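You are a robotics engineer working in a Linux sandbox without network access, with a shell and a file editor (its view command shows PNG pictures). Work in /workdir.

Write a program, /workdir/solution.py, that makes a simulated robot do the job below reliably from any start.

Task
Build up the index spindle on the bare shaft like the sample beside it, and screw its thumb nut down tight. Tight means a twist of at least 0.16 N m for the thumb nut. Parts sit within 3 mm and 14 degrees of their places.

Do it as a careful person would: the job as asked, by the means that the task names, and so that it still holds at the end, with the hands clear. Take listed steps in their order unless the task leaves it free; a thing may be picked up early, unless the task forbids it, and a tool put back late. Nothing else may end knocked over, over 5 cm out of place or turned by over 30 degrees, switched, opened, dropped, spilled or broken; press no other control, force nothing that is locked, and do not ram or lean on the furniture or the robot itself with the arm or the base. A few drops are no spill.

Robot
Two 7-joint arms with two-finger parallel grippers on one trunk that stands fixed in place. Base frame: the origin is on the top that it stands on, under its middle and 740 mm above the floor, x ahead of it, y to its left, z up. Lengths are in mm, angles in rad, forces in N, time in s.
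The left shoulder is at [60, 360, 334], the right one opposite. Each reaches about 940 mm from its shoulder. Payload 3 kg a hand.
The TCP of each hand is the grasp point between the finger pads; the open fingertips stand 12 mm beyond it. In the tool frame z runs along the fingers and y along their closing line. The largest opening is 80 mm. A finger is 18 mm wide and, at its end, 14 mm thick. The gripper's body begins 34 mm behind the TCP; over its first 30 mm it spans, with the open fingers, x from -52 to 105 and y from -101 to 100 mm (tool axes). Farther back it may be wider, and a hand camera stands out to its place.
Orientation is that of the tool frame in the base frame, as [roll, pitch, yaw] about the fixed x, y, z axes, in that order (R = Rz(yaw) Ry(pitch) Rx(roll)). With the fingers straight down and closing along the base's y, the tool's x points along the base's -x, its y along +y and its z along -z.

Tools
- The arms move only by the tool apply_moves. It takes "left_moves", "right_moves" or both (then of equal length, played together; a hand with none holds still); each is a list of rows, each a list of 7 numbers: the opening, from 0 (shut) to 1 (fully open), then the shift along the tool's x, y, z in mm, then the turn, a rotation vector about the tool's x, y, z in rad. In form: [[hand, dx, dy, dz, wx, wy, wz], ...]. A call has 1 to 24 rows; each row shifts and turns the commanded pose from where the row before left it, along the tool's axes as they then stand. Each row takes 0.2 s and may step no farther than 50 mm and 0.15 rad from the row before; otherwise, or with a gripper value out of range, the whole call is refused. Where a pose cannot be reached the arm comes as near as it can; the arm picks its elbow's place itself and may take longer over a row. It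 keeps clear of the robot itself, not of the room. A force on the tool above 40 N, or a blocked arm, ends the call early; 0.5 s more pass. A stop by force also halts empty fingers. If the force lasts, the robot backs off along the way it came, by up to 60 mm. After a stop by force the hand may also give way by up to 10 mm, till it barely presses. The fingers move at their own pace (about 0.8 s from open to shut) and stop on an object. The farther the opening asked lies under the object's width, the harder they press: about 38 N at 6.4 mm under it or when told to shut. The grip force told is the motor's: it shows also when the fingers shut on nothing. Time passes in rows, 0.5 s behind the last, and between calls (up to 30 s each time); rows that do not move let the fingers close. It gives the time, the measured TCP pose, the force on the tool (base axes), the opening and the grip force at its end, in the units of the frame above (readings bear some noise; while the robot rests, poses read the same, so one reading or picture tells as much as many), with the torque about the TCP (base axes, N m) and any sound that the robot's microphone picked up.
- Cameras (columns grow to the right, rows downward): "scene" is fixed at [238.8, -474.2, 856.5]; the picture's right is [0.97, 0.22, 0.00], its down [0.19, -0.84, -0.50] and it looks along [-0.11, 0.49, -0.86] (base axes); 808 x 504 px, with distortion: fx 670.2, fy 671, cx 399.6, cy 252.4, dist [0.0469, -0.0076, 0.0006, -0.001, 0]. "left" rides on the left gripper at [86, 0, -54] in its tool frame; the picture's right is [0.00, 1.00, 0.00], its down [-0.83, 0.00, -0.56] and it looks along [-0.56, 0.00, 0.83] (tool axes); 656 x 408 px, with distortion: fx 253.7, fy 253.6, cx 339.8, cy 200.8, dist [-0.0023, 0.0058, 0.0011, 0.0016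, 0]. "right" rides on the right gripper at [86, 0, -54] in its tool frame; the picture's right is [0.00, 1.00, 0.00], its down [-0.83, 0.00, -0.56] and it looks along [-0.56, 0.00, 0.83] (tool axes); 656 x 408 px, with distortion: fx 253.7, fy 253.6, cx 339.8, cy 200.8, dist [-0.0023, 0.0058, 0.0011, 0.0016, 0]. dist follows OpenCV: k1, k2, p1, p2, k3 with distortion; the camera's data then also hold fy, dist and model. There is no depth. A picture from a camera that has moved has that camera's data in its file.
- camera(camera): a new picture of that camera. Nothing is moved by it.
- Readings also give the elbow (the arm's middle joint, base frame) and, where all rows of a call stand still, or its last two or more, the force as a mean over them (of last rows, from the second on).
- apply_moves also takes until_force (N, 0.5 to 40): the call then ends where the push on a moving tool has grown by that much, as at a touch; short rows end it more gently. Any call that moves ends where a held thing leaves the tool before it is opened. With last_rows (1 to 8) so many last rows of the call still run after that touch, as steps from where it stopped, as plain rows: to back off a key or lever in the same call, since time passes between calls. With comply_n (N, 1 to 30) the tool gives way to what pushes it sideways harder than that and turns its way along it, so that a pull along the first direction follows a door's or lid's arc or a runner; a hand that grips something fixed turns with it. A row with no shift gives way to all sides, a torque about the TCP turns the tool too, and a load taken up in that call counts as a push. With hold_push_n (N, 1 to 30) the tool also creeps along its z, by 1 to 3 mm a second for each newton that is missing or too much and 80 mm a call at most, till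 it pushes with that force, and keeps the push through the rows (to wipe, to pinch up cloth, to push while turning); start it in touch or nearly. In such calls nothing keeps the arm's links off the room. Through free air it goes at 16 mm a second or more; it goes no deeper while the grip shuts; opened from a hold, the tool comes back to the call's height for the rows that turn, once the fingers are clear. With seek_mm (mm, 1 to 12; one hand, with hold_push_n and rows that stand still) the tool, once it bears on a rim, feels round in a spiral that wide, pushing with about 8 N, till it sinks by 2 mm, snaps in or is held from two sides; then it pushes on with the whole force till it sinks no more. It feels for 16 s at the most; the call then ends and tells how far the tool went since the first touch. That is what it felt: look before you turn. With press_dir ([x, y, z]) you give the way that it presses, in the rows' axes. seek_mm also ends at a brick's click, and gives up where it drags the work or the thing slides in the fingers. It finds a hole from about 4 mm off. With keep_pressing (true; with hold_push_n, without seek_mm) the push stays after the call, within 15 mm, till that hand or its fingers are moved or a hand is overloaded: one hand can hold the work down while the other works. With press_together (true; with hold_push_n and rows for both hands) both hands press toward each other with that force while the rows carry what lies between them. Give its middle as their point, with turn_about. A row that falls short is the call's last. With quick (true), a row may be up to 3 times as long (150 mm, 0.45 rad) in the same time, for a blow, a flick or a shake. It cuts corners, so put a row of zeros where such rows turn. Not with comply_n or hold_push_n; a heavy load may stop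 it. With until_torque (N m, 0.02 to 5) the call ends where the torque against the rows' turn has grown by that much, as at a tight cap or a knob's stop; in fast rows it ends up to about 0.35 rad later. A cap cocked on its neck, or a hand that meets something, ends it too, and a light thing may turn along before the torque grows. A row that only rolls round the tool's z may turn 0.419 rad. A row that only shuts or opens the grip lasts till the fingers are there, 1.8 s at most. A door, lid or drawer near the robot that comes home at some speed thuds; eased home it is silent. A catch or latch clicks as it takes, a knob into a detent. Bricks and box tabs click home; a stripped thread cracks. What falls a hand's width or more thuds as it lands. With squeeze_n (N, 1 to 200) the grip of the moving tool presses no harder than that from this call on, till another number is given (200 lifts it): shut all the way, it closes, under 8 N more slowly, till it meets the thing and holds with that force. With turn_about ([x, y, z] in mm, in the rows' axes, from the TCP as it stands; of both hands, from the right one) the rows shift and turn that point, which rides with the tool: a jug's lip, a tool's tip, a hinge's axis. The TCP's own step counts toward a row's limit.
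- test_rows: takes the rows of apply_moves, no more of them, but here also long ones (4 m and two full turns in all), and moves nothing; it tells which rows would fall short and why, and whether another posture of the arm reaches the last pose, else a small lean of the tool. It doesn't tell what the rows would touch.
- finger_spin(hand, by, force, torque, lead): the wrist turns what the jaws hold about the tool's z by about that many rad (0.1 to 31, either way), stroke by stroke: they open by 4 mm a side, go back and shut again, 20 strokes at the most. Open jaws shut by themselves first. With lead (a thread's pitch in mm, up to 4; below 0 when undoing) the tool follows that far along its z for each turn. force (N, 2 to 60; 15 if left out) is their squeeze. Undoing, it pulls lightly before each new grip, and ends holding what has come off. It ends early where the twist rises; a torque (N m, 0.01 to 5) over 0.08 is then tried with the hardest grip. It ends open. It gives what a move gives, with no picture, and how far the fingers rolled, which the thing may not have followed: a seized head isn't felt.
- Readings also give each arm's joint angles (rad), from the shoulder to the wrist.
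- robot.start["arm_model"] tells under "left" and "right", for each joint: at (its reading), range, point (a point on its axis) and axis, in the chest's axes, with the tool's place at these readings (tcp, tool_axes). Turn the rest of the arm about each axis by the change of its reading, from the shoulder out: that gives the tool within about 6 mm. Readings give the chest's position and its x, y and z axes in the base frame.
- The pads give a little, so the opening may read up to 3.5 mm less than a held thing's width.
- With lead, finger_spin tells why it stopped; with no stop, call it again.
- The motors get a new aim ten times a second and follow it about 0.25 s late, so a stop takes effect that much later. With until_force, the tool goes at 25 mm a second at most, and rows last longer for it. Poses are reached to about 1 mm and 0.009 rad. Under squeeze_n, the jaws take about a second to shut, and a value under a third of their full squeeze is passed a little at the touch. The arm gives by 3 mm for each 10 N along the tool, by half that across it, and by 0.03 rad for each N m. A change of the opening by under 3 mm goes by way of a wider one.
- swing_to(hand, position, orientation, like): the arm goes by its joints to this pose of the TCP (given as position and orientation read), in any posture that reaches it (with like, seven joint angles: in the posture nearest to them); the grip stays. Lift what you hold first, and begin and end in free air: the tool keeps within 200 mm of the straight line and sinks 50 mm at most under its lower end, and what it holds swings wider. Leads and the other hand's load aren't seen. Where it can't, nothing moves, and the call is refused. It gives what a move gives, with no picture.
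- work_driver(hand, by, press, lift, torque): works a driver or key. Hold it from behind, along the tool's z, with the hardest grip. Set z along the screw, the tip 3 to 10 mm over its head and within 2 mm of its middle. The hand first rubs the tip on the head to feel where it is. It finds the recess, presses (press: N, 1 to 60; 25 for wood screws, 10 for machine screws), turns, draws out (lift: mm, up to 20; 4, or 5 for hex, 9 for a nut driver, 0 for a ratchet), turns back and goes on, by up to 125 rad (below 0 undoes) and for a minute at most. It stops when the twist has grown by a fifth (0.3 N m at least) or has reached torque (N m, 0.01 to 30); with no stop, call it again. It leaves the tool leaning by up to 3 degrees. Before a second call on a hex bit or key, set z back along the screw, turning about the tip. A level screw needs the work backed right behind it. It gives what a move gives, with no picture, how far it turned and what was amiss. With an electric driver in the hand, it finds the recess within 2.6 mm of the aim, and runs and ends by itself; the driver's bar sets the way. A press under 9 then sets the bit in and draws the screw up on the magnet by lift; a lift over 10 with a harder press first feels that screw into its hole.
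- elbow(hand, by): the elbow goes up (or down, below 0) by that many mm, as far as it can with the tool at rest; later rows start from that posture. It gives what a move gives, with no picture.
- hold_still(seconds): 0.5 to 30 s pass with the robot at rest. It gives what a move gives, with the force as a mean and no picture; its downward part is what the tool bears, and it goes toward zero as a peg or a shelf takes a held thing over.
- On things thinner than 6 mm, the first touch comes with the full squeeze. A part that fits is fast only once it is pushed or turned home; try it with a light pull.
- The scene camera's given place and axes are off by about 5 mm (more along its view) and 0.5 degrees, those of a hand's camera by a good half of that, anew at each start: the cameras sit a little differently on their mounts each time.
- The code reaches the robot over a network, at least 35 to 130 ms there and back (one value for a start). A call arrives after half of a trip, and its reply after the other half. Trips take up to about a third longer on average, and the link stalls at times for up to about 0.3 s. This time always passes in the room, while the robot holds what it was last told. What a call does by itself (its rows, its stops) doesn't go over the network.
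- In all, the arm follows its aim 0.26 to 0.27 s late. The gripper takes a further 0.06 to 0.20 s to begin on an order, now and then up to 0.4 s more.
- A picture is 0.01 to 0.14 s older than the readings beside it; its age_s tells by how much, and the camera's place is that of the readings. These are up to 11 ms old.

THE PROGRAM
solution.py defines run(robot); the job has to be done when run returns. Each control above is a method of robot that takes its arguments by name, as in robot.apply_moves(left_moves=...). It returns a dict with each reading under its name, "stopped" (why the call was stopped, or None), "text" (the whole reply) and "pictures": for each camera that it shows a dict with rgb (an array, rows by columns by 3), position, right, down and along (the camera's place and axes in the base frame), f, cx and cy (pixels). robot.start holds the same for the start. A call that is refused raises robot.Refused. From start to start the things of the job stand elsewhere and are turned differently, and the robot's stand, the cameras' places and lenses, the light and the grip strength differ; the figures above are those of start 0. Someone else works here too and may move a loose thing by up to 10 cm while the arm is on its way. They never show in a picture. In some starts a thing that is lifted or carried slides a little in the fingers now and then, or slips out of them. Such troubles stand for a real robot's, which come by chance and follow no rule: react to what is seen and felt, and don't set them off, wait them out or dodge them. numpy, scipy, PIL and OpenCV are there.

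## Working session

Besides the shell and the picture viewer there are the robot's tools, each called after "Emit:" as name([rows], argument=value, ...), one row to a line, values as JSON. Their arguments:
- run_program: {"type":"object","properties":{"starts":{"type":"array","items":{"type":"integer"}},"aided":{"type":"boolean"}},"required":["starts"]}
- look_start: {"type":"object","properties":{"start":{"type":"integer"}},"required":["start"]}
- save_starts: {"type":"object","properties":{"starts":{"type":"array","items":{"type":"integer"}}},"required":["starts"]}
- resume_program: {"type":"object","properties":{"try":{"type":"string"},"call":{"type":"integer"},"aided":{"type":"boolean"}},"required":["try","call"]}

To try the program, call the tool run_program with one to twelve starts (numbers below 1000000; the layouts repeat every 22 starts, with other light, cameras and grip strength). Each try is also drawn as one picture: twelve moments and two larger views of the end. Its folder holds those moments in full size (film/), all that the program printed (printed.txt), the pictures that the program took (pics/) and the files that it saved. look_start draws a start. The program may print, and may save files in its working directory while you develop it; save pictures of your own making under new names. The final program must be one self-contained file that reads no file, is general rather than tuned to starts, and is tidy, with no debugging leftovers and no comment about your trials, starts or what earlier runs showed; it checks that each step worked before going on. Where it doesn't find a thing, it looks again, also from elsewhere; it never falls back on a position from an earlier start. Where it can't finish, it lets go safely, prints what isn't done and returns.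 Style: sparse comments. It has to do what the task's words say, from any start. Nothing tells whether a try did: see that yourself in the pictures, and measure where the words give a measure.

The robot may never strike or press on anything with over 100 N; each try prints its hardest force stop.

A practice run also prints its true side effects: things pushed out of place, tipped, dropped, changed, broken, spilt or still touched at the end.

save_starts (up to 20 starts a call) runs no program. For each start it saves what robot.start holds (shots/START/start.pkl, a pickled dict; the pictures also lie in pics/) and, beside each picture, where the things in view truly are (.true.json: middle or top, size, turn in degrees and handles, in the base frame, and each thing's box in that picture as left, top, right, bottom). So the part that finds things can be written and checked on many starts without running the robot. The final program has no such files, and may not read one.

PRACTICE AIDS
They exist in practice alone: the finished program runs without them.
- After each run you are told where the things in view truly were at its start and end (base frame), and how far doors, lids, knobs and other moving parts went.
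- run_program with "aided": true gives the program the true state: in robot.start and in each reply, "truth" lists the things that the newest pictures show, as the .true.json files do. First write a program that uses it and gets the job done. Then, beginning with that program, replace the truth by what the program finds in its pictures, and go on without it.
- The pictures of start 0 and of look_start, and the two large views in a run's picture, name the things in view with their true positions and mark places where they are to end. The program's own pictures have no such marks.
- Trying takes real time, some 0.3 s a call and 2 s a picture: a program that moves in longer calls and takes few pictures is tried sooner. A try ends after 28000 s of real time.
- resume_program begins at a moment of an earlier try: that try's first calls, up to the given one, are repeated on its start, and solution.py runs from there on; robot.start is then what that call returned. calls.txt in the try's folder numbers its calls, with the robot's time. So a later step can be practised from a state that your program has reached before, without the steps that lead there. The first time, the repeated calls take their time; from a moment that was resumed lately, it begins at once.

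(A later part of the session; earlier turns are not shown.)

```bash
cd /workdir/dev; cat s_plan.py
```

```text
def trace(poses, step=20.0, turn=0.12):
    """Evenly spaced poses along the straight legs between the given ones."""
    out = [poses[0]]
    for (a, A), (b, B) in zip(poses, poses[1:]):
        w = rotvec(A.T @ B)
        n = int(max(np.linalg.norm(b - a) / step, np.linalg.norm(w) / turn)) + 1
        out += [(a + (b - a) * t, A @ turned(w * t)) for t in np.arange(1, n + 1) / n]
    return out


def plain_postures(hand, p, R):
    """Solutions with neither the upper arm nor the wrist twisted round, thinned out."""
    q = postures(hand, p, R, 0.017)
    q = q[(abs(q[:, 2]) < 2.4) & (abs(q[:, 4]) < 2.1) & (q[:, 0] > -1.0) & (limit_room(q) > 0.04)]
    return q[np.unique(np.round(q[:, [0, 2, 4]] / 0.2), axis=0, return_index=True)[1]]


def twist(q):
    return np.maximum(abs(q[:, 2]) - 1.2, 0) + np.maximum(abs(q[:, 4]) - 1.0, 0)


def is_parked(q):
    return joint_distance(q, PARK) < 200


AMPLE = 20.0


def rate(space, poses, q=None, merit=AMPLE, least=1.0):
    """Follows the poses from the postures q (by default from all). Gives the first and last joints and
    the merit, about the least room in mm, which is -inf for the postures that don't come up to `least`."""
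    poses = trace(poses)
    hand_room = space.hand_room(*map(np.array, zip(*poses))).min()
    if q is None:
        q = plain_postures(space.hand, *poses[0]) if 2 * hand_room >= least else np.empty((0, 7))
    first, q = q, q.copy()
    merit = np.minimum(merit, np.full(len(q), 2 * hand_room))
    for pose in poses:
        merit[merit < least] = -np.inf
        alive = np.isfinite(merit)
        if not alive.any():
            break
        j = q[alive] = follow(space.hand, q[alive], *pose, 2)
        merit[alive] = np.minimum.reduce([merit[alive], space.arm_room(j), 140 * limit_room(j) - 3, 22 - 6 * twist(j)])
    return first, q, np.where(merit < least, -np.inf, merit)


# ---------------------------------------------------------------- the things

TIP, SHOULDER_TOP, COLLAR_TOP = 112.0, 97.0, 36.0
BASE_HALF, BASE_TOP = (40.0, 50.0), 20.0
HOVER, CARRY = 50.0, TIP + 14
PALM_LIMIT = TIP - 29
PITCH, NUT_OPENING = 1.25, 45.0


@dataclass(eq=False)
class Part:
    name: str
    colour: str
    shape: Shape
    tips: float  # how far the fingertips stay above the underside
    reversible: bool = False
    seat: float = 0.0
    pose: tuple = None  # at the middle of the underside; None while it isn't known where the part is
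    fitted: bool = False
    set_downs: int = 0
    failed: tuple = ()  # the places, hands and tool axes with which it couldn't be taken
    doubted: bool = False

    @property
    def centre(self):
        return self.pose[0] + self.pose[1][:, 2] * self.shape.height / 2

    @property
    def upright(self):
        return self.pose[1][2, 2] > 0.99

    @property
    def flat(self):
        return np.arctan2(self.pose[1][1, 0], self.pose[1][0, 0])

    def cloud(self, pose=None):
        at, R = pose or self.pose
        return at + self.shape.cloud @ R.T

    def rule_out(self, plan):
        self.failed += ((self.centre, plan.hand, plan.grasp.axes),)

    def has_failed(self, hand, grasp):
        return any(hand == h and np.trace(R.T @ grasp.axes) > 2.9 and np.linalg.norm(at - self.centre) < 10 for at, h, R in self.failed)

    def seated(self, plate):
        return np.array([*plate[:2], self.seat]), rot(2, plate[2])

    def posts(self, pose=None):
        at, R = pose or self.pose
        if R[2, 2] > 0.99:
            sectors = [(r, min(spread, np.pi / 2), top) for r, _, top, spread in self.shape.solids]
            return [(*(at - r * np.cos(spread) * R[:, 0])[:2], r * np.sin(spread), at[2] + top + 1) for r, spread, top in sectors]
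        cloud = self.cloud(pose)
        middle = (cloud.min(0) + cloud.max(0))[:2] / 2
        return [(*middle, np.linalg.norm(cloud[:, :2] - middle, axis=1).max(), cloud[:, 2].max())]


def spindle_parts():
    whole = np.pi
    return [Part("pulley", "grey", Shape([(19.2, 0, 20, whole)], 6.2, 4.8), 7.0, reversible=True),
            Part("disc", "grey", Shape([(12, 0, 13.8, whole), (27.5, 0, 1.6, whole)], 6.2, 4.8, (19.5, 25, 1.15)), 4.5),
            Part("spacer", "blue", Shape([(11.1, 0, 14, whole)], 6.25), 3.0, reversible=True),
            Part("flag", "red", Shape([(12, 0, 13.8, whole), (27.8, 0, 1.5, whole / 3)], 6.2, 4.8), 4.5),
            Part("thumb nut", "yellow", Shape([(13.95, 4, 14, whole), (8, 0, 4, whole)], 4.35), 3.0)]


def stack(parts):
    """Gives the parts their seats on the shaft in this order, from the bottom up."""
    for n, part in enumerate(parts):
        part.seat = COLLAR_TOP + sum(round(below.shape.height) for below in parts[:n])
    return list(parts)


def backed(pose, by=HOVER):
    return pose[0] - by * pose[1][:, 2], pose[1]


def at_height(pose, z):
    return np.array([*pose[0][:2], z]), pose[1]


def yaw_of(R):
    return np.arctan2(-R[0, 1], R[1, 1])


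@dataclass(eq=False)
class Grasp:
    axes: np.ndarray
    offset: np.ndarray  # of the TCP from the part's centre
    width: float
    slant: float = 1.0  # the way in: 0 from straight above, 1 along the fingers

    @classmethod
    def upright(cls, part, R, shift=0.0, rise=0.0, slant=1.0):
        offset = shift * R[:, 0] - 6 * R[:, 2]
        offset[2] = part.tips + rise - part.shape.height / 2 - 12 * R[2, 2] + 9 * abs(R[2, 0])
        return cls(R, offset, 2 * part.shape.solids[0][0], slant)

    @property
    def opening(self):
        return self.width + 16

    def way_out(self, part):
        """The poses at the part, hovering over it and at carrying height."""
        p, R = part.centre + self.offset, self.axes
        out = -R[:, 2] * [self.slant, self.slant, 1]
        hover = p + HOVER * out / np.linalg.norm(out), R
        hang = p[2] - part.pose[0][2] if part.upright else 40
        return [(p, R), hover, at_height(hover, max(CARRY + hang, hover[0][2]))]

    def held(self, part):
        return relative((part.centre + self.offset, self.axes), part.pose)

    def following(self, part, before):
        """This grasp for a part that was thought to lie at another pose; None if the two differ much."""
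        old, new = before[1][:, 2], part.pose[1][:, 2]
        shift = np.linalg.norm(part.centre - before[0] - old * part.shape.height / 2)
        new = new * (np.sign(old @ new) if part.reversible else 1)
        tilt = turned(np.cross(old, new))
        return Grasp(tilt @ self.axes, tilt @ self.offset, self.width, self.slant) if shift < 15 and old @ new > 0.98 else None


def righting(part, held):
    """The tool's pitch that sets a held part down best, and how far the part is then left leaning."""
    axis = held[1][:, 2]
    wanted = (np.arctan2(axis[0], -axis[2]) + 1.15) % (np.pi if part.reversible else 2 * np.pi) - 1.15
    pitch = np.clip(wanted, -0.55, np.clip(wanted - 0.5, 0.8, 1.5))
    return pitch, abs(wanted - pitch)


def rest_height(part, held, R):
    """The TCP's height at which a held part touches the bench, and the least that the hand needs."""
    return -(part.cloud(held) @ R[2]).min(), 3 + (HAND_BODY[:, 3] - HAND_BODY[:, :3] @ R[2]).max()


@dataclass
class Plan:
    merit: float
    hand: str
    grasp: Grasp
    direct: bool  # to the shaft, or else to a spot on the bench where it can be taken anew
    joints: np.ndarray  # at the hover pose
    over: tuple
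    down: tuple


class Bench:
    """What is known of the work place, and the ways that follow from it."""

    def __init__(self, wall):
        self.parts, self.wall = stack(spindle_parts()), wall
        self.rng = np.random.default_rng(0)
        self.spindle = self.sample = None  # x, y and the way that the shaft's flat faces

    def things(self, without=None, shaft=True):
        if self.spindle is None:
            return [(200, 0, 0, TIP + 10, (250, 450))]
        (x, y, yaw), (u, v, way) = self.spindle, self.sample
        things = [(x, y, 0, BASE_TOP + 1, BASE_HALF, yaw), (x, y, 18, COLLAR_TOP), (u, v, 3, BASE_TOP + 5, BASE_HALF, way)]
        things += [(*screw[:2], 3.5, screw[2]) for screw in placed(SCREWS, self.spindle)] + [(x, y, 6, TIP)] * shaft
        things += [(*axis, r + 2.5, top + 2) for part in self.parts for *axis, r, top in part.posts(part.seated(self.sample))]
        return things + [post for part in self.parts if part.pose and part is not without for post in part.posts()]

    def space(self, hand, opening, without=None, shaft=True):
        return Space(hand, PARK, self.wall, self.things(without, shaft), opening)

    def on_shaft(self, part):
        return np.linalg.norm(part.pose[0][:2] - self.spindle[:2]) < 10

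    def is_home(self, part):
        """Whether the part is on its seat; the nut only has to rest on its thread."""
        top = TIP - 3 if part.seat > SHOULDER_TOP else part.seat + 2.5
        return self.on_shaft(part) and part.upright and part.seat - 4 < part.pose[0][2] < top

    def levels(self, spot):
        """The heights on which a part may rest round this spot."""
        return [0.0] + [BASE_TOP for x, y, yaw in (self.spindle, self.sample) if to_post(spot, x, y, 0, TIP, BASE_HALF, yaw) < 15]

    def has_room(self, part, pose):
        """Whether a loose part could lie at this pose."""
        cloud = part.cloud(pose)
        solids = FEET[:1] + [post for x, y, yaw in (self.spindle, self.sample)
                             for post in ((x, y, 0, BASE_TOP, BASE_HALF, yaw), (x, y, 18, COLLAR_TOP))]
        borne = cloud[:, 2].min() < 5 or len(self.levels(cloud.mean(0))) > 1
        return borne and cloud[:, 0].max() < self.wall + 12 and min(to_post(cloud, *solid).min() for solid in solids) > -6

    def fixtures(self):
        """Point clouds of what isn't loose but has the colours of the parts."""
        drums = [(0, 0, 53, 0, 66)] + [(*plate[:2], *size) for plate in (self.spindle, self.sample)
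                                       for size in ((20, BASE_TOP, COLLAR_TOP), (8, COLLAR_TOP, TIP))]
        angles = np.arange(12) * np.pi / 6
        clouds = [np.vstack([ring(r, z, angles) for z in heights]) + (x, y, 0) for x, y, r, *heights in drums]
        return clouds + [part.cloud(part.seated(plate)) for part in self.parts for plate in [self.sample] + [self.spindle] * part.fitted]

    def free_spot(self, part):
        """A clear place in the open part of the bench, between the spindle and the wall."""
        middle = np.array([(self.spindle[0] + self.wall) / 2 - 20, 0, 0])
        spots = middle + np.mgrid[-60:41:20, -200:201:20, :1].reshape(3, -1).T
        clear = np.minimum.reduce([to_post(spots, *thing) for thing in self.things(part)])
        cost = np.linalg.norm(spots - middle, axis=1) + 8 * np.maximum((70 if part.upright else 100) - clear, 0)
        cost += 8 * np.maximum(125 - np.linalg.norm(spots[:, :2] - self.spindle[:2], axis=1), 0)
        return spots[np.argmin(cost)]

    def onto_shaft(self, part, held, flat):
        """The tool's poses over the shaft and at its lowest, for the held part upright and facing `flat`."""
        R = rot(2, flat) @ held[1].T
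        pose = (*self.spindle[:2], 0) - R @ held[0], R
        return at_height(pose, pose[0][2] + CARRY), at_height(pose, max(pose[0][2] + part.seat, PALM_LIMIT))

    def endings(self, part, grasp, direct):
        """The ways (over, down) in which a part taken with this grasp may be brought to its goal."""
        held, yaw = grasp.held(part), yaw_of(grasp.axes)
        needed = [self.spindle[2] - part.flat] if part.shape.keyed and part.upright else []
        if direct:
            return [self.onto_shaft(part, held, part.flat + turn) for turn in needed or (0.0, 1.4, -1.4)]
        pitch, left = righting(part, held)
        pitch, spot, ways = pitch if left < 1.25 else np.arcsin(grasp.axes[2, 0]), self.free_spot(part), []
        for turn in needed + [0.0, 1.4, -1.4] + ([] if part.upright else [0.7, -0.7, 2.1, -2.1, 2.8, -2.8]):
            R = tool_axes(yaw + turn, pitch)
            ways.append([(spot + z * UP, R) for z in (grasp.way_out(part)[2][0][2], max(rest_height(part, held, R)))])
        return ways

    def ways(self, part, hand, grasp, direct, least, q=None):
        """The plans for taking the part with this grasp."""
        space = self.space(hand, grasp.opening, part, shaft=not self.on_shaft(part))
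        at, hover, up = grasp.way_out(part)
        first, last, merit = rate(space, [hover, at, hover, up], q, least=least)
        if not np.isfinite(merit).any():
            return
        ending = self.space(hand, grasp.opening, part, shaft=not direct)
        for over, down in self.endings(part, grasp, direct):
            _, joints, total = rate(space, [up, over], last, merit, least)
            total = rate(ending, [over, down, backed(down)], joints, total, least)[2]
            for k in np.flatnonzero(np.isfinite(total)):
                yield Plan(total[k], hand, grasp, direct, first[k], over, down)
            least = max(least, total.max() + 1.5)
            if least > merit.max():
                return

    def usual_grasps(self, part, joints):
        """(cost, hand, grasp, direct) for an upright part."""
        options, on_shaft = [], self.on_shaft(part)
        pitches = (0.0,) if on_shaft else (0.0, 0.25, -0.25, 0.5, -0.45)
        for hand, pitch, yaw in product(HANDS, pitches, np.radians(np.arange(0, 360, 10))):
            grasp = Grasp.upright(part, tool_axes(yaw, pitch))
            cost = 20 * abs(pitch) + 3 * is_parked(joints[hand]) - 0.2 * np.trace(tool_pose(hand, joints[hand])[1].T @ grasp.axes)
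            options.append((cost + 10 + 8 * part.set_downs, hand, grasp, False))
            if 0 <= pitch < 0.3 and not on_shaft:
                options.append((cost, hand, grasp, True))
        return options

    def roomy(self, part, grasps, costs):
        """The options for those of many grasps that cost little and leave the hand room."""
        space, room = self.space("right", max(grasp.opening for grasp in grasps), part), np.full(len(grasps), np.inf)
        for leg in (0, 1):
            hopeful = np.flatnonzero(room > 0.5)
            for chunk in np.array_split(hopeful, len(hopeful) // 500 + 1) if len(hopeful) else ():
                poses = zip(*(grasps[k].way_out(part)[leg] for k in chunk))
                room[chunk] = np.minimum(room[chunk], space.hand_room(*map(np.array, poses)))
        order = costs - 2 * np.minimum(room, 4) + self.rng.random(len(room)) + 1e3 * (room <= 0.5)
        return [(order[k], hand, grasps[k], False) for k in np.argsort(order)[:200] if room[k] > 0.5 for hand in HANDS]

    def tight_grasps(self, part):
        """Options for an upright part in a narrow place."""
        draws = self.rng.uniform([-np.pi, -0.6, -4, 0, 0], [np.pi, 0.85, 4, 2.5, 2], (6000, 5))
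        return self.roomy(part, [Grasp.upright(part, tool_axes(*draw[:2]), *draw[2:]) for draw in draws], 0)

    def tipped_grasps(self, part, rights):
        """Options for a part that isn't upright: those from which it can be righted, or those that only move it."""
        (at, P), grasps, costs = part.pose, [], []
        solids = [solid for solid in part.shape.solids if solid[3] == np.pi and solid[0] > 10]
        for spin, pitch, across, deep, share in self.rng.uniform([-np.pi, -0.6, -5, 0, 0.3], [np.pi, 0.8, 5, 9, 0.7], (9000, 5)):
            closing, (radius, low, high, _) = P @ ring(1, 0, spin), solids[self.rng.integers(len(solids))]
            if abs(closing[2]) > 0.12 or len(grasps) > 2500:
                continue
            R = tool_axes(np.arctan2(-closing[0], closing[1]), pitch)
            R = turned(np.cross(R[:, 1], closing)) @ R
            p = at + P[:, 2] * (low + share * (high - low)) - R @ (across, 0, deep)
            grasp = Grasp(R, p - part.centre, 2 * radius)
            x, y, z = part.cloud(grasp.held(part)).T
            in_the_way = (z < -28) | (abs(y) > radius + 0.5) & (abs(x) < 10.5) & (z < 13.5)
            fingertips = p[2] + 12 * R[2, 2] - 9 * abs(R[2, 0]) - (radius + 22) * abs(R[2, 1])
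            tool_pitch, left = righting(part, grasp.held(part))
            if fingertips > 2 and not in_the_way.any() and (left < 1.25) == rights:
                touch, needed = rest_height(part, grasp.held(part), tool_axes(0, tool_pitch))
                grasps.append(grasp)
                costs.append(0.3 * abs(across) + 0.3 * abs(deep - 4) + 20 * abs(closing[2]) + 3 * abs(pitch)
                             + rights * (30 * max(left - 0.6, 0) + 3 * left + 0.1 * max(needed - touch, 0)))
        return self.roomy(part, grasps, np.array(costs)) if grasps else []

    def choose(self, part, joints, options, enough):
        """The plan with the best merit for its cost; the search ends once no more than `enough` can be won."""
        best, best_score = None, -np.inf
        for cost, hand, grasp, direct in sorted(options, key=lambda option: option[0]):
            least = max(1.0, best_score + cost + 1.5)
            if least > enough:
                break
            if not part.has_failed(hand, grasp):
                for plan in self.ways(part, hand, grasp, direct, least):
                    score = plan.merit - cost - 0.0005 * joint_distance(plan.joints, joints[hand])
                    if score > best_score:
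                        best, best_score = plan, score
        return best

    def plan(self, part, joints):
        """A good way to take the part, near the arms' present joints if possible, or None."""
        if not part.upright:
            return (self.choose(part, joints, self.tipped_grasps(part, True), 6)
                    or self.choose(part, joints, self.tipped_grasps(part, False), 6))
        plans = [self.choose(part, joints, self.usual_grasps(part, joints), AMPLE)]
        if not (plans[0] and plans[0].merit > 6 or self.on_shaft(part)):
            plans.append(self.choose(part, joints, self.tight_grasps(part), 9))
        return max(filter(None, plans), key=lambda plan: plan.merit, default=None)

    def spinning_posture(self, hand, spot, joints):
        """Joints for hovering over the nut from which the hand can go down round it and roll both ways, or None."""
        space, best, best_score = self.space(hand, NUT_OPENING, self.parts[-1], shaft=False), None, -np.inf
        for yaw in yaw_of(tool_pose(hand, joints)[1]) + np.arange(12) * np.pi / 6:
            poses = [(spot + z * UP, tool_axes(yaw + roll)) for z, roll in ((35, 0), (0, 0), (0, -1.2), (0, 0), (0, 1.2))]
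            first, _, merit = rate(space, poses)
            score = merit - 0.003 * joint_distance(first, joints)
            if len(score) and score.max() > best_score:
                best, best_score = first[np.argmax(score)], score.max()
        return best
```

```bash
cd /workdir/dev; cat s_arm.py s_eye.py
```

```text
# ---------------------------------------------------------------- moving

class Stuck(Exception):
    """The job can't go on."""


class Arms:
    """The robot's controls and its latest readings."""

    def __init__(self, robot, bench):
        self.robot, self.bench, self.readings = robot, bench, dict(robot.start)
        self.opening = {hand: 80.0 for hand in HANDS}
        self.hand = "right"  # the one at work

    def call(self, control, **arguments):
        reply = getattr(self.robot, control)(**arguments)
        self.readings.update(reply)
        return reply

    def read(self, hand, name):
        return np.array(self.readings[f"{hand}_{name}"], float)

    def joints(self, hand):
        return self.read(hand, "joint angles")

    def pose(self, hand):
        return self.read(hand, "position"), Rotation.from_euler("xyz", self.read(hand, "orientation")).as_matrix()

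    def miss(self, hand, pose):
        p, R = self.pose(hand)
        return np.linalg.norm(p - pose[0]) + 50 * np.linalg.norm(rotvec(R.T @ pose[1]))

    def rows(self, hand, poses):
        return [[self.opening[hand] / 80, *(A.T @ (b - a)).tolist(), *rotvec(A.T @ B).tolist()]
                for (a, A), (b, B) in zip(poses, poses[1:])]

    def can_follow(self, hand, poses):
        rows = self.rows(hand, [self.pose(hand)] + poses)
        return "fall short" not in self.robot.test_rows(**{f"{hand}_moves": rows})["text"]

    def move(self, hand, pose, step=25.0, **options):
        """Goes straight to the pose; false if it was stopped or fell short."""
        rows = self.rows(hand, trace([self.pose(hand), pose], step))
        for n in range(0, len(rows), 24):
            if self.call("apply_moves", **{f"{hand}_moves": rows[n:n + 24]}, **options)["stopped"]:
                return False
        return self.miss(hand, pose) < 6

    def grip(self, hand, opening):
        self.opening[hand] = opening = float(min(opening, 80))
        self.call("apply_moves", **{f"{hand}_moves": [[opening / 80, 0, 0, 0, 0, 0, 0]] * 3})
        return self.read(hand, "grip_width")

    def swing(self, space, q):
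        hand = space.hand
        p, R = tool_pose(hand, q)
        try:
            stopped = self.call("swing_to", hand=hand, position=p.tolist(), like=q.tolist(),
                                orientation=Rotation.from_matrix(R).as_euler("xyz").tolist())["stopped"]
        except self.robot.Refused:
            free = rate(space, [self.pose(hand), (p, R)], self.joints(hand)[None])[2][0] > 0
            stopped = not (free and self.move(hand, (p, R)))
        return not stopped and joint_distance(self.joints(hand), q) < 130

    def space(self, hand):
        return Space(hand, self.joints(OTHER[hand]), self.bench.wall, self.bench.things(), self.opening[hand])

    def travel(self, hand, goal):
        """Brings an empty hand to a posture, round everything that is known."""
        space = self.space(hand)
        for stride in (500, 250, 250, 120):
            path = plan_path(space, self.joints(hand), goal, self.bench.rng)
            if path and all(self.swing(space, q) for a, b in zip(path, path[1:])
                            for q in np.linspace(a, b, int(joint_distance(a, b) / stride) + 2)[1:]):
                return True
        return False

    def make_way(self, hand):
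        """Parks the other arm, so that this one can work."""
        if not (is_parked(self.joints(OTHER[hand])) or self.travel(OTHER[hand], PARK)):
            raise Stuck(f"the {OTHER[hand]} arm didn't get out of the way")
        self.hand = hand

    def visit(self, hand, poses):
        """Brings an empty hand to that one of the poses which is near and roomy."""
        q = np.concatenate([plain_postures(hand, *pose) for pose in poses])
        room = self.bench.space(hand, self.opening[hand]).travel_room(q) if len(q) else np.empty(0)
        order = np.argsort(500 * twist(q) + joint_distance(q, self.joints(hand)) - 30 * np.minimum(room, 30))
        order = order[room[order] > 10]
        if len(order):
            self.make_way(hand)
        return any(self.travel(hand, q[k]) for k in order[:16:15])


# ---------------------------------------------------------------- looking

CLEAR = 0.58
AROUND = np.radians(np.arange(0, 360, 30))


def viewing_poses(x, y, distance, pitch, yaws=AROUND):
    """Tool poses from which the hand's camera looks at a point of the bench."""
    return [((x, y, 0) - R @ (CAMERA_AT + distance * CAMERA_ALONG), R) for R in (tool_axes(yaw, pitch) for yaw in yaws)]


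def colour_share(part, view, pose):
    pixels = view.pixels(part.cloud(pose))[None]
    return sample(view.shows(part.colour), pixels).sum() / (sample(view.free, pixels).sum() + 5)


def fit_of(part, views, pose, blur=0):
    return part.shape.score(views, pose[0][None], pose[1][None], blur)[0]


class Eyes:
    """Takes pictures with the hands' cameras and enters what they show in the model of the bench."""

    def __init__(self, arms, bench):
        self.arms, self.bench, self.mounts, self.calibrated = arms, bench, {}, set()

    def look(self, hand):
        self.arms.call("hold_still", seconds=0.5)
        picture, tool = self.arms.robot.camera(camera=hand)["pictures"][hand], self.arms.pose(hand)
        mount = self.mounts.setdefault(hand, Mount.given(picture, tool))
        return View(picture, mount, tool, self.arms.read(hand, "grip_width"))

    def look_from(self, hand, *choices):
        """A view from one pose of each choice that the hand gets to."""
        return [self.look(hand) for poses in choices if self.arms.visit(hand, poses)]

    def survey(self):
        """Finds the wall, the spindle, the sample and the parts in plain sight."""
        bench, views = self.bench, [self.look(hand) for hand in HANDS]
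        bench.wall = find_wall(views) or bench.wall
        for hand, pitch in (("right", 0.45), ("left", 0.25), ("right", 0.1)):
            views = self.look_from(hand, *(viewing_poses(210, y, 340, pitch) for y in (-170, 0, 190)))
            plates = find_plates(views) if views else []
            if len(plates) == 2:
                break
        else:
            raise Stuck("the spindle and its sample weren't found")
        bench.spindle, bench.sample = sorted(plates, key=lambda plate: sum(
            colour_share(part, view, part.seated(plate)) for part in bench.parts if part.colour != "grey" for view in views))
        views += self.look_from(hand, viewing_poses(*bench.sample[:2], 260, 0.2))
        views += self.calibrate(hand, views)
        bench.wall = find_wall(views) or bench.wall
        self.read_sample(views)
        for part in bench.parts:
            self.notice(part, views)

    def calibrate(self, hand, earlier=()):
        """Looks at the spindle's screws from all sides, which corrects both its place and the camera's mount."""
        views = []
        self.arms.grip(hand, 80)
        for first in (0.0, 0.8, 0.4):
            views += self.look_from(hand, *([((*self.bench.spindle[:2], 0) + z * UP, tool_axes(first + n * np.pi / 2 + aside, pitch))
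                                             for aside in (-0.5, 0, 0.5) for pitch in (0, 0.25)]
                                            for n, z in enumerate((150, 260, 150, 260))))
            place = adjust([*earlier, *views], self.bench.spindle, 9, self.mounts[hand])
            if place is not None:
                self.bench.spindle = place
                self.calibrated.add(hand)
                return views
        raise Stuck("the screws of the spindle's base weren't seen well enough")

    def read_sample(self, views):
        """Puts the parts in the order in which they sit on the sample."""
        bench, (*sleeves, nut) = self.bench, self.bench.parts
        place = adjust(views, bench.sample, 7)
        bench.sample = bench.sample if place is None else place

        def likeness(order):
            poses = [(part, part.seated(bench.sample)) for part in stack(order)]
            return sum(fit_of(part, views, pose, 1) + 50 * sum(colour_share(part, view, pose) for view in views) for part, pose in poses)

        bench.parts = stack([*max(permutations(sleeves), key=likeness), nut])

    def check_spindle(self, view):
        """Corrects the spindle's place; false if its screws don't show there."""
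        for reach in (4, 12):
            place = adjust([view], self.bench.spindle, reach)
            if place is not None:
                self.bench.spindle = place
                return True
        return False

    def spots(self, part, view):
        mask = view.shows(part.colour) | view.free * (view.rgb.min(2) > 235)
        for cloud in self.bench.fixtures():
            view.cover(mask, cloud)
        return [spot for spot in spots_of(view, mask, part.shape.size) if spot[0] < self.bench.wall]

    def rested(self, part, view, pose):
        """The pose moved along the line of sight till the part rests on what is under it."""
        at, R = pose
        if abs(R[2, 2]) > 0.985:
            R = turned(np.cross(R[:, 2], np.sign(R[2, 2]) * UP)) @ R
        if part.reversible and R[2, 2] < 0:
            at, R = at + R[:, 2] * part.shape.height, R @ rot(0, np.pi)
        cloud, eye = part.cloud((at, R)), view.camera()[0]
        lowest = cloud[np.argmin(cloud[:, 2])]
        level = min(self.bench.levels(cloud.mean(0)), key=lambda z: abs(z - lowest[2]))
        return part.shape.refine([view], (at + (eye - at) * (level - lowest[2]) / (eye[2] - at[2]), R), UPRIGHT, (2, 1.5) + (1,) * 5)

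    def recognise(self, part, view, spot, tipped):
        """How clearly the part shows round the spot, and its pose."""
        search = partial(part.shape.search, [view], spot, self.bench.levels(spot), self.bench.rng)
        pose = search(False)
        if tipped:
            other = self.rested(part, view, search(True))
            pose = other if other[1][2, 2] < 0.99 and fit_of(part, [view], other) > 1.05 * fit_of(part, [view], pose) else pose
        likely = self.bench.has_room(part, pose) and colour_share(part, view, pose) > 0.15
        return likely * part.shape.clearness([view], pose), pose

    def notice(self, part, views, tipped=False):
        """Enters the part's pose if it lies loose in one of the views, upright or (with `tipped`) in any way."""
        clearness, pose = max((self.recognise(part, view, spot, tipped) for view in views for spot in self.spots(part, view)),
                              key=lambda found: found[0], default=(0, None))
        if clearness > CLEAR:
            part.pose = pose
        return clearness > CLEAR

    def notice_on_shaft(self, part, view):
        """Enters the part's pose if it shows on the shaft: snug on it, or else hanging loosely round the thread."""
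        (x, y, flat), turns = self.bench.spindle, np.arange(0, 2 * np.pi, 0.2) if part.shape.keyed else [0.0]
        z, turn = np.array(list(product(np.arange(part.seat - 3, TIP + 1), turns))).T
        at, R = (x, y, 0) + np.outer(z, UP), rot(2, flat + turn)
        for spread in (np.diag([0, 0, 2, 0, 0, 0.1])[[2, 5]], np.diag([1, 1, 1, 0.1, 0.1, 0.1])):
            pose = part.shape.best([view], at, R, spread, 1, 4)
            near = np.linalg.norm(pose[0][:2] - (x, y)) < 5 and pose[0][2] > part.seat - 4
            if near and part.shape.clearness([view], pose) > 0.36 and colour_share(part, view, pose) > 0.25:
                part.pose = pose
                return True
        return False

    def inspect(self, part, hand):
        """Looks down on the spindle; true if the part is where it belongs."""
        view, part.pose = self.look(hand), None
        self.check_spindle(view)
        return self.notice_on_shaft(part, view) and self.bench.is_home(part)

    def find(self, part, hand):
        """Looks for a part, first near the hand and then all over the bench."""
        bench, here = self.bench, self.arms.pose(hand)[0][:2]
        targets = sorted(product((40, 180, 320), (-270, -90, 90, 270)), key=lambda target: np.linalg.norm(target - here))
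        stations = [(here, 280, 0.45), (bench.spindle[:2], 230, 0.0)] + [(target, 260, 0.45) for target in targets]
        stations += [(target, 220, 0.0) for target in targets]
        for target, distance, pitch in stations:
            for looking in (hand, OTHER[hand]):
                views = self.look_from(looking, viewing_poses(*target, distance, pitch))
                if views:
                    hand = looking
                    break
            if any(self.notice(part, [view], True) or self.notice_on_shaft(part, view) for view in views):
                return
        raise Stuck(f"the {part.name} wasn't found")

    def in_grip(self, part, view):
        """The pose in the tool's frame of a part that has just been gripped where it lay."""
        known, seen = (relative(view.tool, pose) for pose in (part.pose, part.shape.refine([view], part.pose, UPRIGHT)))
        at, R = seen if abs(seen[0][0] - known[0][0]) > 3 else known
        return at - (0, (at + R[:, 2] * part.shape.height / 2)[1], 0), R

    def in_hand(self, part, view, held):
        """How the part sits in the fingers by now: only turned a little, unless it has clearly slid."""
        before = compose(view.tool, held)
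        freedoms = np.array([[*4 * UP, 0, 0, 0], [0, 0, 0, *0.06 * view.tool[1][:, 1]], [0, 0, 0, *0.06 * before[1][:, 2]]])
        now = part.shape.refine([view], before, freedoms, (4, 3, 3, 2, 2, 1.5, 1.2, 1, 1, 1, 1))
        turn = rotvec(before[1].T @ now[1])
        if abs(now[0][2] - before[0][2]) + 20 * np.hypot(*turn[:2]) > 2.5:
            return relative(view.tool, now)
        return held[0], held[1] @ rot(2, turn[2])
```

```bash
cd /workdir/dev; cat s_job.py d_log.py
```

```text
# ---------------------------------------------------------------- the job

TWIST = 0.25
NUDGES = [(0, 0, 0), (0, 0, 0), (0, 0, 0.1), (0, 0, -0.1), (1.2, 0, 0), (-1.2, 0, 0), (0, 1.2, 0), (0, -1.2, 0),
          (0, 0, 0.2), (0, 0, -0.2), (2.5, 0, 0), (-2.5, 0, 0), (0, 2.5, 0), (0, -2.5, 0)]


class Slipped(Exception):
    """The part has left the fingers."""


class Job:
    def __init__(self, robot):
        self.bench = Bench(wall=max(robot.start[f"{hand}_position"][0] for hand in HANDS) + 30)
        self.arms = Arms(robot, self.bench)
        self.eyes = Eyes(self.arms, self.bench)
        self.tight = False

    def build(self):
        self.eyes.survey()
        for part in self.bench.parts:
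            self.fit(part)
        self.tighten(self.bench.parts[-1])

    def fit(self, part):
        """Brings a part onto the shaft, whatever happens to it on the way."""
        for _ in range(16):
            if part.pose is None:
                self.eyes.find(part, self.arms.hand)
            if self.bench.is_home(part):
                part.fitted = True
                return
            plan = self.approach(part)
            held = plan and self.take(part, plan)
            if held:
                try:
                    self.deliver(part, plan, held)
                except Slipped:
                    self.let_go(plan.hand, plan.grasp.opening)
                    part.pose = None
        raise Stuck(f"the {part.name} didn't get onto the shaft")

    def approach(self, part):
        """Brings a hand over the part. Gives the plan that suits what is seen from there, if there is one."""
        arms, bench, eyes = self.arms, self.bench, self.eyes
        plan = bench.plan(part, {hand: arms.joints(hand) for hand in HANDS})
        if plan is None:
            if not part.failed and part.doubted:
                raise Stuck(f"the {part.name} lies where neither hand can take it")
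            part.pose, part.failed, part.doubted = None, (), True
            return None
        hand, before = plan.hand, part.pose
        if hand not in eyes.calibrated:
            eyes.calibrate(hand)
        arms.make_way(hand)
        arms.grip(hand, plan.grasp.opening)
        if not arms.travel(hand, plan.joints):
            return part.rule_out(plan)
        view = eyes.look(hand)
        for other in bench.parts:
            if other is not part and not other.fitted:
                eyes.notice(other, [view])
        if not (eyes.notice_on_shaft(part, view) if bench.on_shaft(part) else eyes.notice(part, [view], True)):
            part.rule_out(plan)
            part.pose = None
            return None
        grasp = plan.grasp.following(part, before)
        ways = bench.ways(part, hand, grasp, plan.direct, np.clip(plan.merit - 4, 1, 10), arms.joints(hand)[None]) if grasp else ()
        return max(ways, key=lambda way: way.merit, default=None)

    def take(self, part, plan):
        """Grips the part. Gives its pose in the tool's frame, or None with the hand back above it."""
        arms, hand, grasp = self.arms, plan.hand, plan.grasp
        at, hover, up = grasp.way_out(part)
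        if not arms.can_follow(hand, [hover, at, hover, up, plan.over, plan.down]):
            return part.rule_out(plan)
        if arms.move(hand, hover) and arms.move(hand, (0.5 * (at[0] + hover[0]), at[1])) and arms.move(hand, at, 3, until_force=8):
            if abs(arms.grip(hand, 0) + 1.3 - grasp.width) < 3:
                return self.eyes.in_grip(part, self.eyes.look(hand))
            arms.grip(hand, grasp.opening)
        arms.move(hand, hover)
        return part.rule_out(plan)

    def carry(self, hand, pose, step=20.0, **options):
        """A move with a part in the hand."""
        width = self.arms.read(hand, "grip_width")
        arrived = self.arms.move(hand, pose, step, **options)
        if "left the tool" in (self.arms.readings["stopped"] or "") or self.arms.read(hand, "grip_width") < min(width - 5, 15):
            raise Slipped
        return arrived

    def deliver(self, part, plan, held):
        """Takes the gripped part to its goal, or else back to where it was."""
        hand, start = plan.hand, plan.grasp.way_out(part)
        way, passed = [*start[1:], plan.over], start[:1]
        while way and self.carry(hand, way[0]):
            passed.append(way.pop(0))
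        if not way:
            view = self.eyes.look(hand)
            held = self.eyes.in_hand(part, view, held)
            if not plan.direct:
                part.set_downs += 1
                return self.set_down(part, plan, held, plan.down)
            self.eyes.check_spindle(view)
            if (self.start_nut if part is self.bench.parts[-1] else self.thread)(part, hand, held):
                self.let_go(hand, plan.grasp.opening)
                return self.eyes.inspect(part, hand)
            self.carry(hand, at_height(self.arms.pose(hand), plan.over[0][2]), 8)
        for pose in passed[:0:-1]:
            self.carry(hand, pose)
        self.set_down(part, plan, held, start[0])
        part.rule_out(plan)

    def set_down(self, part, plan, held, down):
        arms, hand = self.arms, plan.hand
        self.carry(hand, at_height(down, down[0][2] + 12), until_force=10)
        self.carry(hand, at_height(down, down[0][2] - 1.5), 1.3, until_force=4)
        part.pose = compose(arms.pose(hand), held)
        arms.grip(hand, plan.grasp.opening)
        arms.move(hand, backed(arms.pose(hand)), 15)
        if not self.eyes.notice(part, [self.eyes.look(hand)], True):
            part.pose = None

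    def lower(self, part, hand, held, start, end, nudge=(0, 0, 0)):
        """Takes the held part down the shaft between two heights; gives the height that its underside gets to."""
        axis = compose(self.arms.pose(hand), held)[1][:, 0]
        flat = self.bench.spindle[2] + nudge[2] if part.shape.keyed else np.arctan2(axis[1], axis[0])
        p, R = self.bench.onto_shaft(part, held, flat)[0]
        p = p + R @ (*nudge[:2], 0) - CARRY * UP
        # The flat leaves the thread less room on its side of the bore.
        aside = ring(0.8 * part.shape.keyed * (start > TIP), 0, flat)
        self.carry(hand, at_height(self.arms.pose(hand), p[2] + start))
        self.carry(hand, (p + aside + start * UP, R))
        self.carry(hand, (p + end * UP, R), 1.2, until_force=8)
        return compose(self.arms.pose(hand), held)[0][2]

    def thread(self, part, hand, held):
        """Slides a sleeve over the shaft's shoulder, trying round where it catches; false if it doesn't go on."""
        height = TIP
        for nudge in NUDGES:
            height = self.lower(part, hand, held, height + 3, SHOULDER_TOP - 9, nudge)
            if height < SHOULDER_TOP - 5:
                pose = self.arms.pose(hand)
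                self.carry(hand, at_height(pose, max(pose[0][2] - height + part.seat + 1, PALM_LIMIT)), 2.5, until_force=10)
                return True
        return False

    def start_nut(self, nut, hand, held):
        """Sets the nut on the start of its thread; false if it doesn't go on."""
        for _ in range(3):
            if self.lower(nut, hand, held, TIP + 3, TIP - 7.5) > TIP - 4:
                self.arms.call("apply_moves", **{f"{hand}_moves": [[0] * 7] * 2}, hold_push_n=8, seek_mm=4,
                               press_dir=(-self.arms.pose(hand)[1][2]).tolist())
            if compose(self.arms.pose(hand), held)[0][2] < TIP - 4:
                return True
        return False

    def let_go(self, hand, opening):
        """Opens the hand and takes it up clear of the shaft."""
        self.arms.grip(hand, opening)
        clear = backed(self.arms.pose(hand), 20)
        self.arms.move(hand, clear, 10)
        self.arms.move(hand, at_height(clear, max(clear[0][2], TIP + 45)))

    def tighten(self, nut):
        """Spins the nut down to its seat and then pulls it tight."""
        bears = False
        for _ in range(8):
            hand = self.reach_nut(nut)
            if bears:
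                self.tight = self.pull_tight(hand)
            else:
                bears = any(self.spin(hand) for _ in range(3))
            self.let_go(hand, NUT_OPENING)
            if not self.eyes.inspect(nut, hand):
                nut.fitted = False
                self.fit(nut)
            bears &= nut.pose[0][2] < nut.seat + 2
            self.tight &= bears
            if self.tight:
                return
        raise Stuck("the thumb nut didn't come tight")

    def spin(self, hand):
        """Spins the nut on lightly; true once it bears."""
        return "twist" in (self.arms.call("finger_spin", hand=hand, by=15, force=25, torque=0.08, lead=PITCH)["stopped"] or "")

    def pull_tight(self, hand):
        """Turns the nut in small steps till the twist is reached, which is less than would turn the base."""
        arms, twists = self.arms, []
        arms.call("apply_moves", **{f"{hand}_moves": [[0] * 7] * 3}, squeeze_n=200)
        arms.grip(hand, 0)
        while len(twists) < 16 and sum(twists[-3:]) < 3 * TWIST:
            arms.call("apply_moves", **{f"{hand}_moves": [[0, 0, 0, 0, 0, 0, 0.018]] * 2})
            twists.append(arms.read(hand, "torque")[2])
        return sum(twists[-3:]) > 3 * 0.8 * TWIST

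    def reach_nut(self, nut):
        """Puts an open hand round the nut, upright and with room to roll."""
        arms, bench = self.arms, self.bench
        for hand in (arms.hand, OTHER[arms.hand]) * 2:
            if hand not in self.eyes.calibrated:
                self.eyes.calibrate(hand)
            spot = np.array([*bench.spindle[:2], nut.pose[0][2] + 15])
            q = bench.spinning_posture(hand, spot, arms.joints(hand))
            arms.make_way(hand)
            arms.grip(hand, NUT_OPENING)
            if q is not None and arms.travel(hand, q):
                at = spot, tool_axes(yaw_of(arms.pose(hand)[1]))
                if arms.move(hand, backed(at, 20)) and arms.move(hand, at, 3, until_force=8):
                    return hand
                self.let_go(hand, NUT_OPENING)
        raise Stuck("no hand got round the thumb nut")

    def withdraw(self):
        """Sets down what may still be held and leaves the hand open, well above the work."""
        arms, hand = self.arms, self.arms.hand
        if arms.opening[hand] == 0 and arms.read(hand, "grip_width") > 5:
            arms.move(hand, at_height(arms.pose(hand), 15), 5, until_force=5)
        self.let_go(hand, max(arms.opening[hand], arms.read(hand, "grip_width") + 16 * (arms.opening[hand] == 0)))
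        arms.move(hand, at_height(arms.pose(hand), max(arms.pose(hand)[0][2], 220)))


def run(robot):
    job = Job(robot)
    try:
        job.build()
    except (Stuck, robot.Refused) as trouble:
        print(f"Stopped: {trouble}.")
    with suppress(robot.Refused):
        job.withdraw()
    undone = [f"the {part.name} isn't on the shaft" for part in job.bench.parts if not part.fitted]
    undone += ["the thumb nut isn't tight"] * (not job.tight)
    print(f"Not done: {', '.join(undone)}." if undone else "The spindle is built and its thumb nut is tight.")


# ================= dev logging (not in the final program)
import pickle, time, traceback, sys
np.set_printoptions(suppress=True, precision=1, linewidth=200)
DEV = dict(T={}, n=0, job=None, tag='', seen=set(), trace=[])
def log(*a): print('%.0f' % DEV['job'].arms.readings['time_s'], *a)
def note(*a): DEV['trace'].append(' '.join(map(str, ('%.1f' % DEV['job'].arms.readings['time_s'],) + a))); open('trace.txt', 'a').write(DEV['trace'][-1] + '\n')
def truth(part):
    t = DEV['T'].get(part.name.split()[-1])
    if not t: return None
    c = np.array(t['centre'], float); a = np.radians(t['yaw'] - 90)
    if t['tilt'] < 8:
        if part.name == 'flag': c[:2] += 8 * np.array([np.cos(a), np.sin(a)])
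        c[2] -= round(part.shape.height) / 2
    return c, a, t['tilt']
def versus(part, pose):
    t = truth(part)
    if pose is None: return 'None' + ('' if t is None else ' true %s t%d' % (t[0], t[2]))
    s = '%s t%.0f y%.0f' % (pose[0], np.degrees(np.arccos(np.clip(pose[1][2, 2], -1, 1))), np.degrees(np.arctan2(pose[1][1, 0], pose[1][0, 0])))
    return s if t is None else s + ' err %s y%.0f T%d' % (pose[0] - t[0], part.shape.keyed * np.degrees(wrap(np.arctan2(pose[1][1, 0], pose[1][0, 0]) - t[1])), t[2])
def patch(cls, name):
    def deco(f):
        old = getattr(cls, name); setattr(cls, name, lambda self, *a, **k: f(lambda: old(self, *a, **k), self, *a, **k))
    return deco
class Spy:
    def __init__(self, robot): self.r, self.start, self.Refused = robot, robot.start, robot.Refused
    def __getattr__(self, name):
        def f(**k):
            try: o = getattr(self.r, name)(**k)
            except self.r.Refused as e: note('REFUSED', name, str(e)[:300]); raise
            for t in o.get('truth', []): DEV['T'][t['name'].split()[-1]] = t
            if name == 'camera': DEV['pic'] = o['pictures'][k['camera']]; DEV['seen'] = {t['name'].split()[-1] for t in o.get('truth', [])}
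            if name == 'test_rows' and 'fall short' in o['text']: note('TEST', o['text'][-400:])
            if o.get('stopped') or o.get('sound'): note(name, 'stopped:', o.get('stopped'), 'sound:', o.get('sound'))
            return o
        return f
@patch(Eyes, 'look')
def _(go, self, hand):
    v = go(); p = dict(DEV['pic']); p['rgb'] = cv2.imencode('.png', p['rgb'])[1]; b = self.bench
    f = sys._getframe(); names = []
    while f: names.append(f.f_code.co_name); f = f.f_back
    tag = next(n for n in names[1:] if n in ('calibrate', 'survey', 'find', 'approach', 'take', 'set_down', 'inspect', 'deliver', 'tighten', 'experiment'))
    pickle.dump(dict(pic=p, cam=hand, T=dict(DEV['T']), seen=DEV['seen'], mount=(v.mount.position, v.mount.axes, v.mount.error), spindle=b.spindle, sample=b.sample, wall=b.wall, part=DEV['tag'],
                     parts={q.name: (q.pose, q.fitted) for q in b.parts}, st={k: x for k, x in self.arms.readings.items() if k not in ('pictures', 'arm_model')}), open('p%03d_%s_%s.pkl' % (DEV['n'], DEV['tag'], tag), 'wb'))
    note('look', DEV['n'], tag, hand, v.tool[0]); DEV['n'] += 1
    return v
@patch(Eyes, 'survey')
def _(go, self):
    go(); b = self.bench; log('survey', b.spindle[:2], '%.1f' % np.degrees(b.spindle[2]), b.sample[:2], b.wall, ''.join(p.name[0] for p in b.parts), 'missing', [p.name for p in b.parts if p.pose is None])
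    for p in b.parts: note(' ', p.name, versus(p, p.pose))
@patch(Eyes, 'calibrate')
def _(go, self, hand, *a):
    r = go(); note('cal', hand, len(r), self.bench.spindle[:2].round(2).tolist(), self.mounts[hand].error * [1, 1, 1, 1e3, 1e3, 1e3]); return r
@patch(Eyes, 'recognise')
def _(go, self, part, view, spot, tipped):
    r = go()
    if tipped: note('   rec', part.name, '%.2f' % r[0], versus(part, r[1]))
    return r
@patch(Eyes, 'notice')
def _(go, self, part, views, tipped=False):
    old = part.pose; r = go()
    if tipped: note('  notice', part.name, r, versus(part, part.pose))
    if r and old and np.linalg.norm(old[0] - part.pose[0]) > 10 and (tipped or DEV['tag']): log(' moved', part.name, old[0], versus(part, part.pose))
    return r
@patch(Eyes, 'notice_on_shaft')
def _(go, self, part, view):
    r = go(); note('  on shaft', part.name, r, versus(part, part.pose), '%.2f' % part.shape.clearness([view], part.pose) if r else '')
    if r and not self.bench.is_home(part): log(' HIGH', versus(part, part.pose))
    return r
@patch(Eyes, 'check_spindle')
def _(go, self, view):
    r = go(); b = self.bench.spindle; note('  spindle', r, len(screw_pixels(view, b, 3)), b[:2].round(2).tolist(), '%.1f' % np.degrees(b[2]), DEV['T'].get('base', {}).get('centre'), DEV['T'].get('base', {}).get('yaw')); return r
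@patch(Eyes, 'find')
def _(go, self, part, hand):
    n = DEV['n']
    try: go()
    finally: log(' FIND', part.name, DEV['n'] - n, 'views', versus(part, part.pose))
@patch(Eyes, 'in_hand')
def _(go, self, part, view, held):
    r = go(); note('  in hand', versus(part, compose(view.tool, r)))
    if r[0] is not held[0]: log(' slid', r[0] - held[0], versus(part, compose(view.tool, r)))
    return r
@patch(Bench, 'plan')
def _(go, self, part, joints):
    t = time.process_time(); p = go()
    note('plan', part.name, versus(part, part.pose), p and '%s m%.0f p%.2f %s' % (p.hand, p.merit, np.arcsin(p.grasp.axes[2, 0]), 'direct' if p.direct else 'stage'), '%.0fs' % (time.process_time() - t))
    if p is None: log(' NO PLAN', versus(part, part.pose))
    return p
@patch(Part, 'rule_out')
def _(go, self, plan):
    f = sys._getframe(2); log(' RULED OUT', self.name, f.f_code.co_name, f.f_lineno, DEV['job'].arms.readings['stopped']); return go()
@patch(Arms, 'travel')
def _(go, self, hand, goal):
    r = go()
    if not r: log(' TRAVEL FAILED', hand, self.joints(hand).round(2).tolist(), goal.round(2).tolist())
    return r
@patch(Job, 'fit')
def _(go, self, part):
    DEV['tag'] = part.name.split()[-1]; go(); note('FITTED', part.name, versus(part, part.pose))
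@patch(Job, 'take')
def _(go, self, part, plan):
    r = go(); a = self.arms; note(' take', r and versus(part, compose(a.pose(plan.hand), r)), 'w', a.read(plan.hand, 'grip_width')); return r
@patch(Job, 'carry')
def _(go, self, hand, pose, step=20., **k):
    try: r = go()
    except Slipped: log(' SLIPPED at', self.arms.pose(hand)[0], self.arms.read(hand, 'grip_width')); raise
    if k or not r: note('   carry', r, k, self.arms.pose(hand)[0], 'short', self.arms.pose(hand)[0] - pose[0], 'F', self.arms.read(hand, 'ft_force'), self.arms.read(hand, 'torque').round(2).tolist())
    DEV['tries'] = DEV.get('tries', 0) + (step == 1.2)
    return r
@patch(Job, 'thread')
def _(go, self, part, hand, held):
    DEV['tries'] = 0; r = go()
    if DEV['tries'] > 1 or not r: log(' thread', part.name, r, 'tries', DEV['tries'])
    return r
@patch(Job, 'start_nut')
def _(go, self, part, hand, held):
    DEV['tries'] = 0; DEV['seeks'] = 0; r = go()
    if DEV['seeks'] or not r: log(' start nut', r, 'tries', DEV['tries'], 'seeks', DEV['seeks'])
    return r
@patch(Job, 'pull_tight')
def _(go, self, hand):
    DEV['tw'] = []; r = go(); log(' twists', r, DEV['tw'][2:], 'grip', self.arms.read(hand, 'finger_force')); return r
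@patch(Job, 'set_down')
def _(go, self, part, plan, held, down):
    was = part.upright; go(); (note if was and part.pose and part.upright else log)(' set down', part.name, versus(part, part.pose))
@patch(Arms, 'call')
def _(go, self, control, **k):
    o = go()
    DEV['seeks'] = DEV.get('seeks', 0) + ('seek_mm' in k); DEV.setdefault('tw', []).append(round(float(self.read(self.hand, 'torque')[2]), 2))
    if control == 'finger_spin': note(' spin', self.pose(k['hand'])[0], o.get('fingers rolled'), o.get('strokes'), self.joints(k['hand']).round(2).tolist(), self.read(k['hand'], 'torque').round(3).tolist(), o['text'].split('chest axes')[-1][70:400].replace('\n', ' | '))
    return o
@patch(Job, 'tighten')
def _(go, self, nut):
    go(); log('TIGHT', versus(nut, nut.pose))
@patch(Job, '__init__')
def _(go, self, robot):
    go(); DEV['job'] = self
plain_run = run
def run(robot):
    try: plain_run(Spy(robot))
    except Exception: traceback.print_exc(file=sys.stdout)
```

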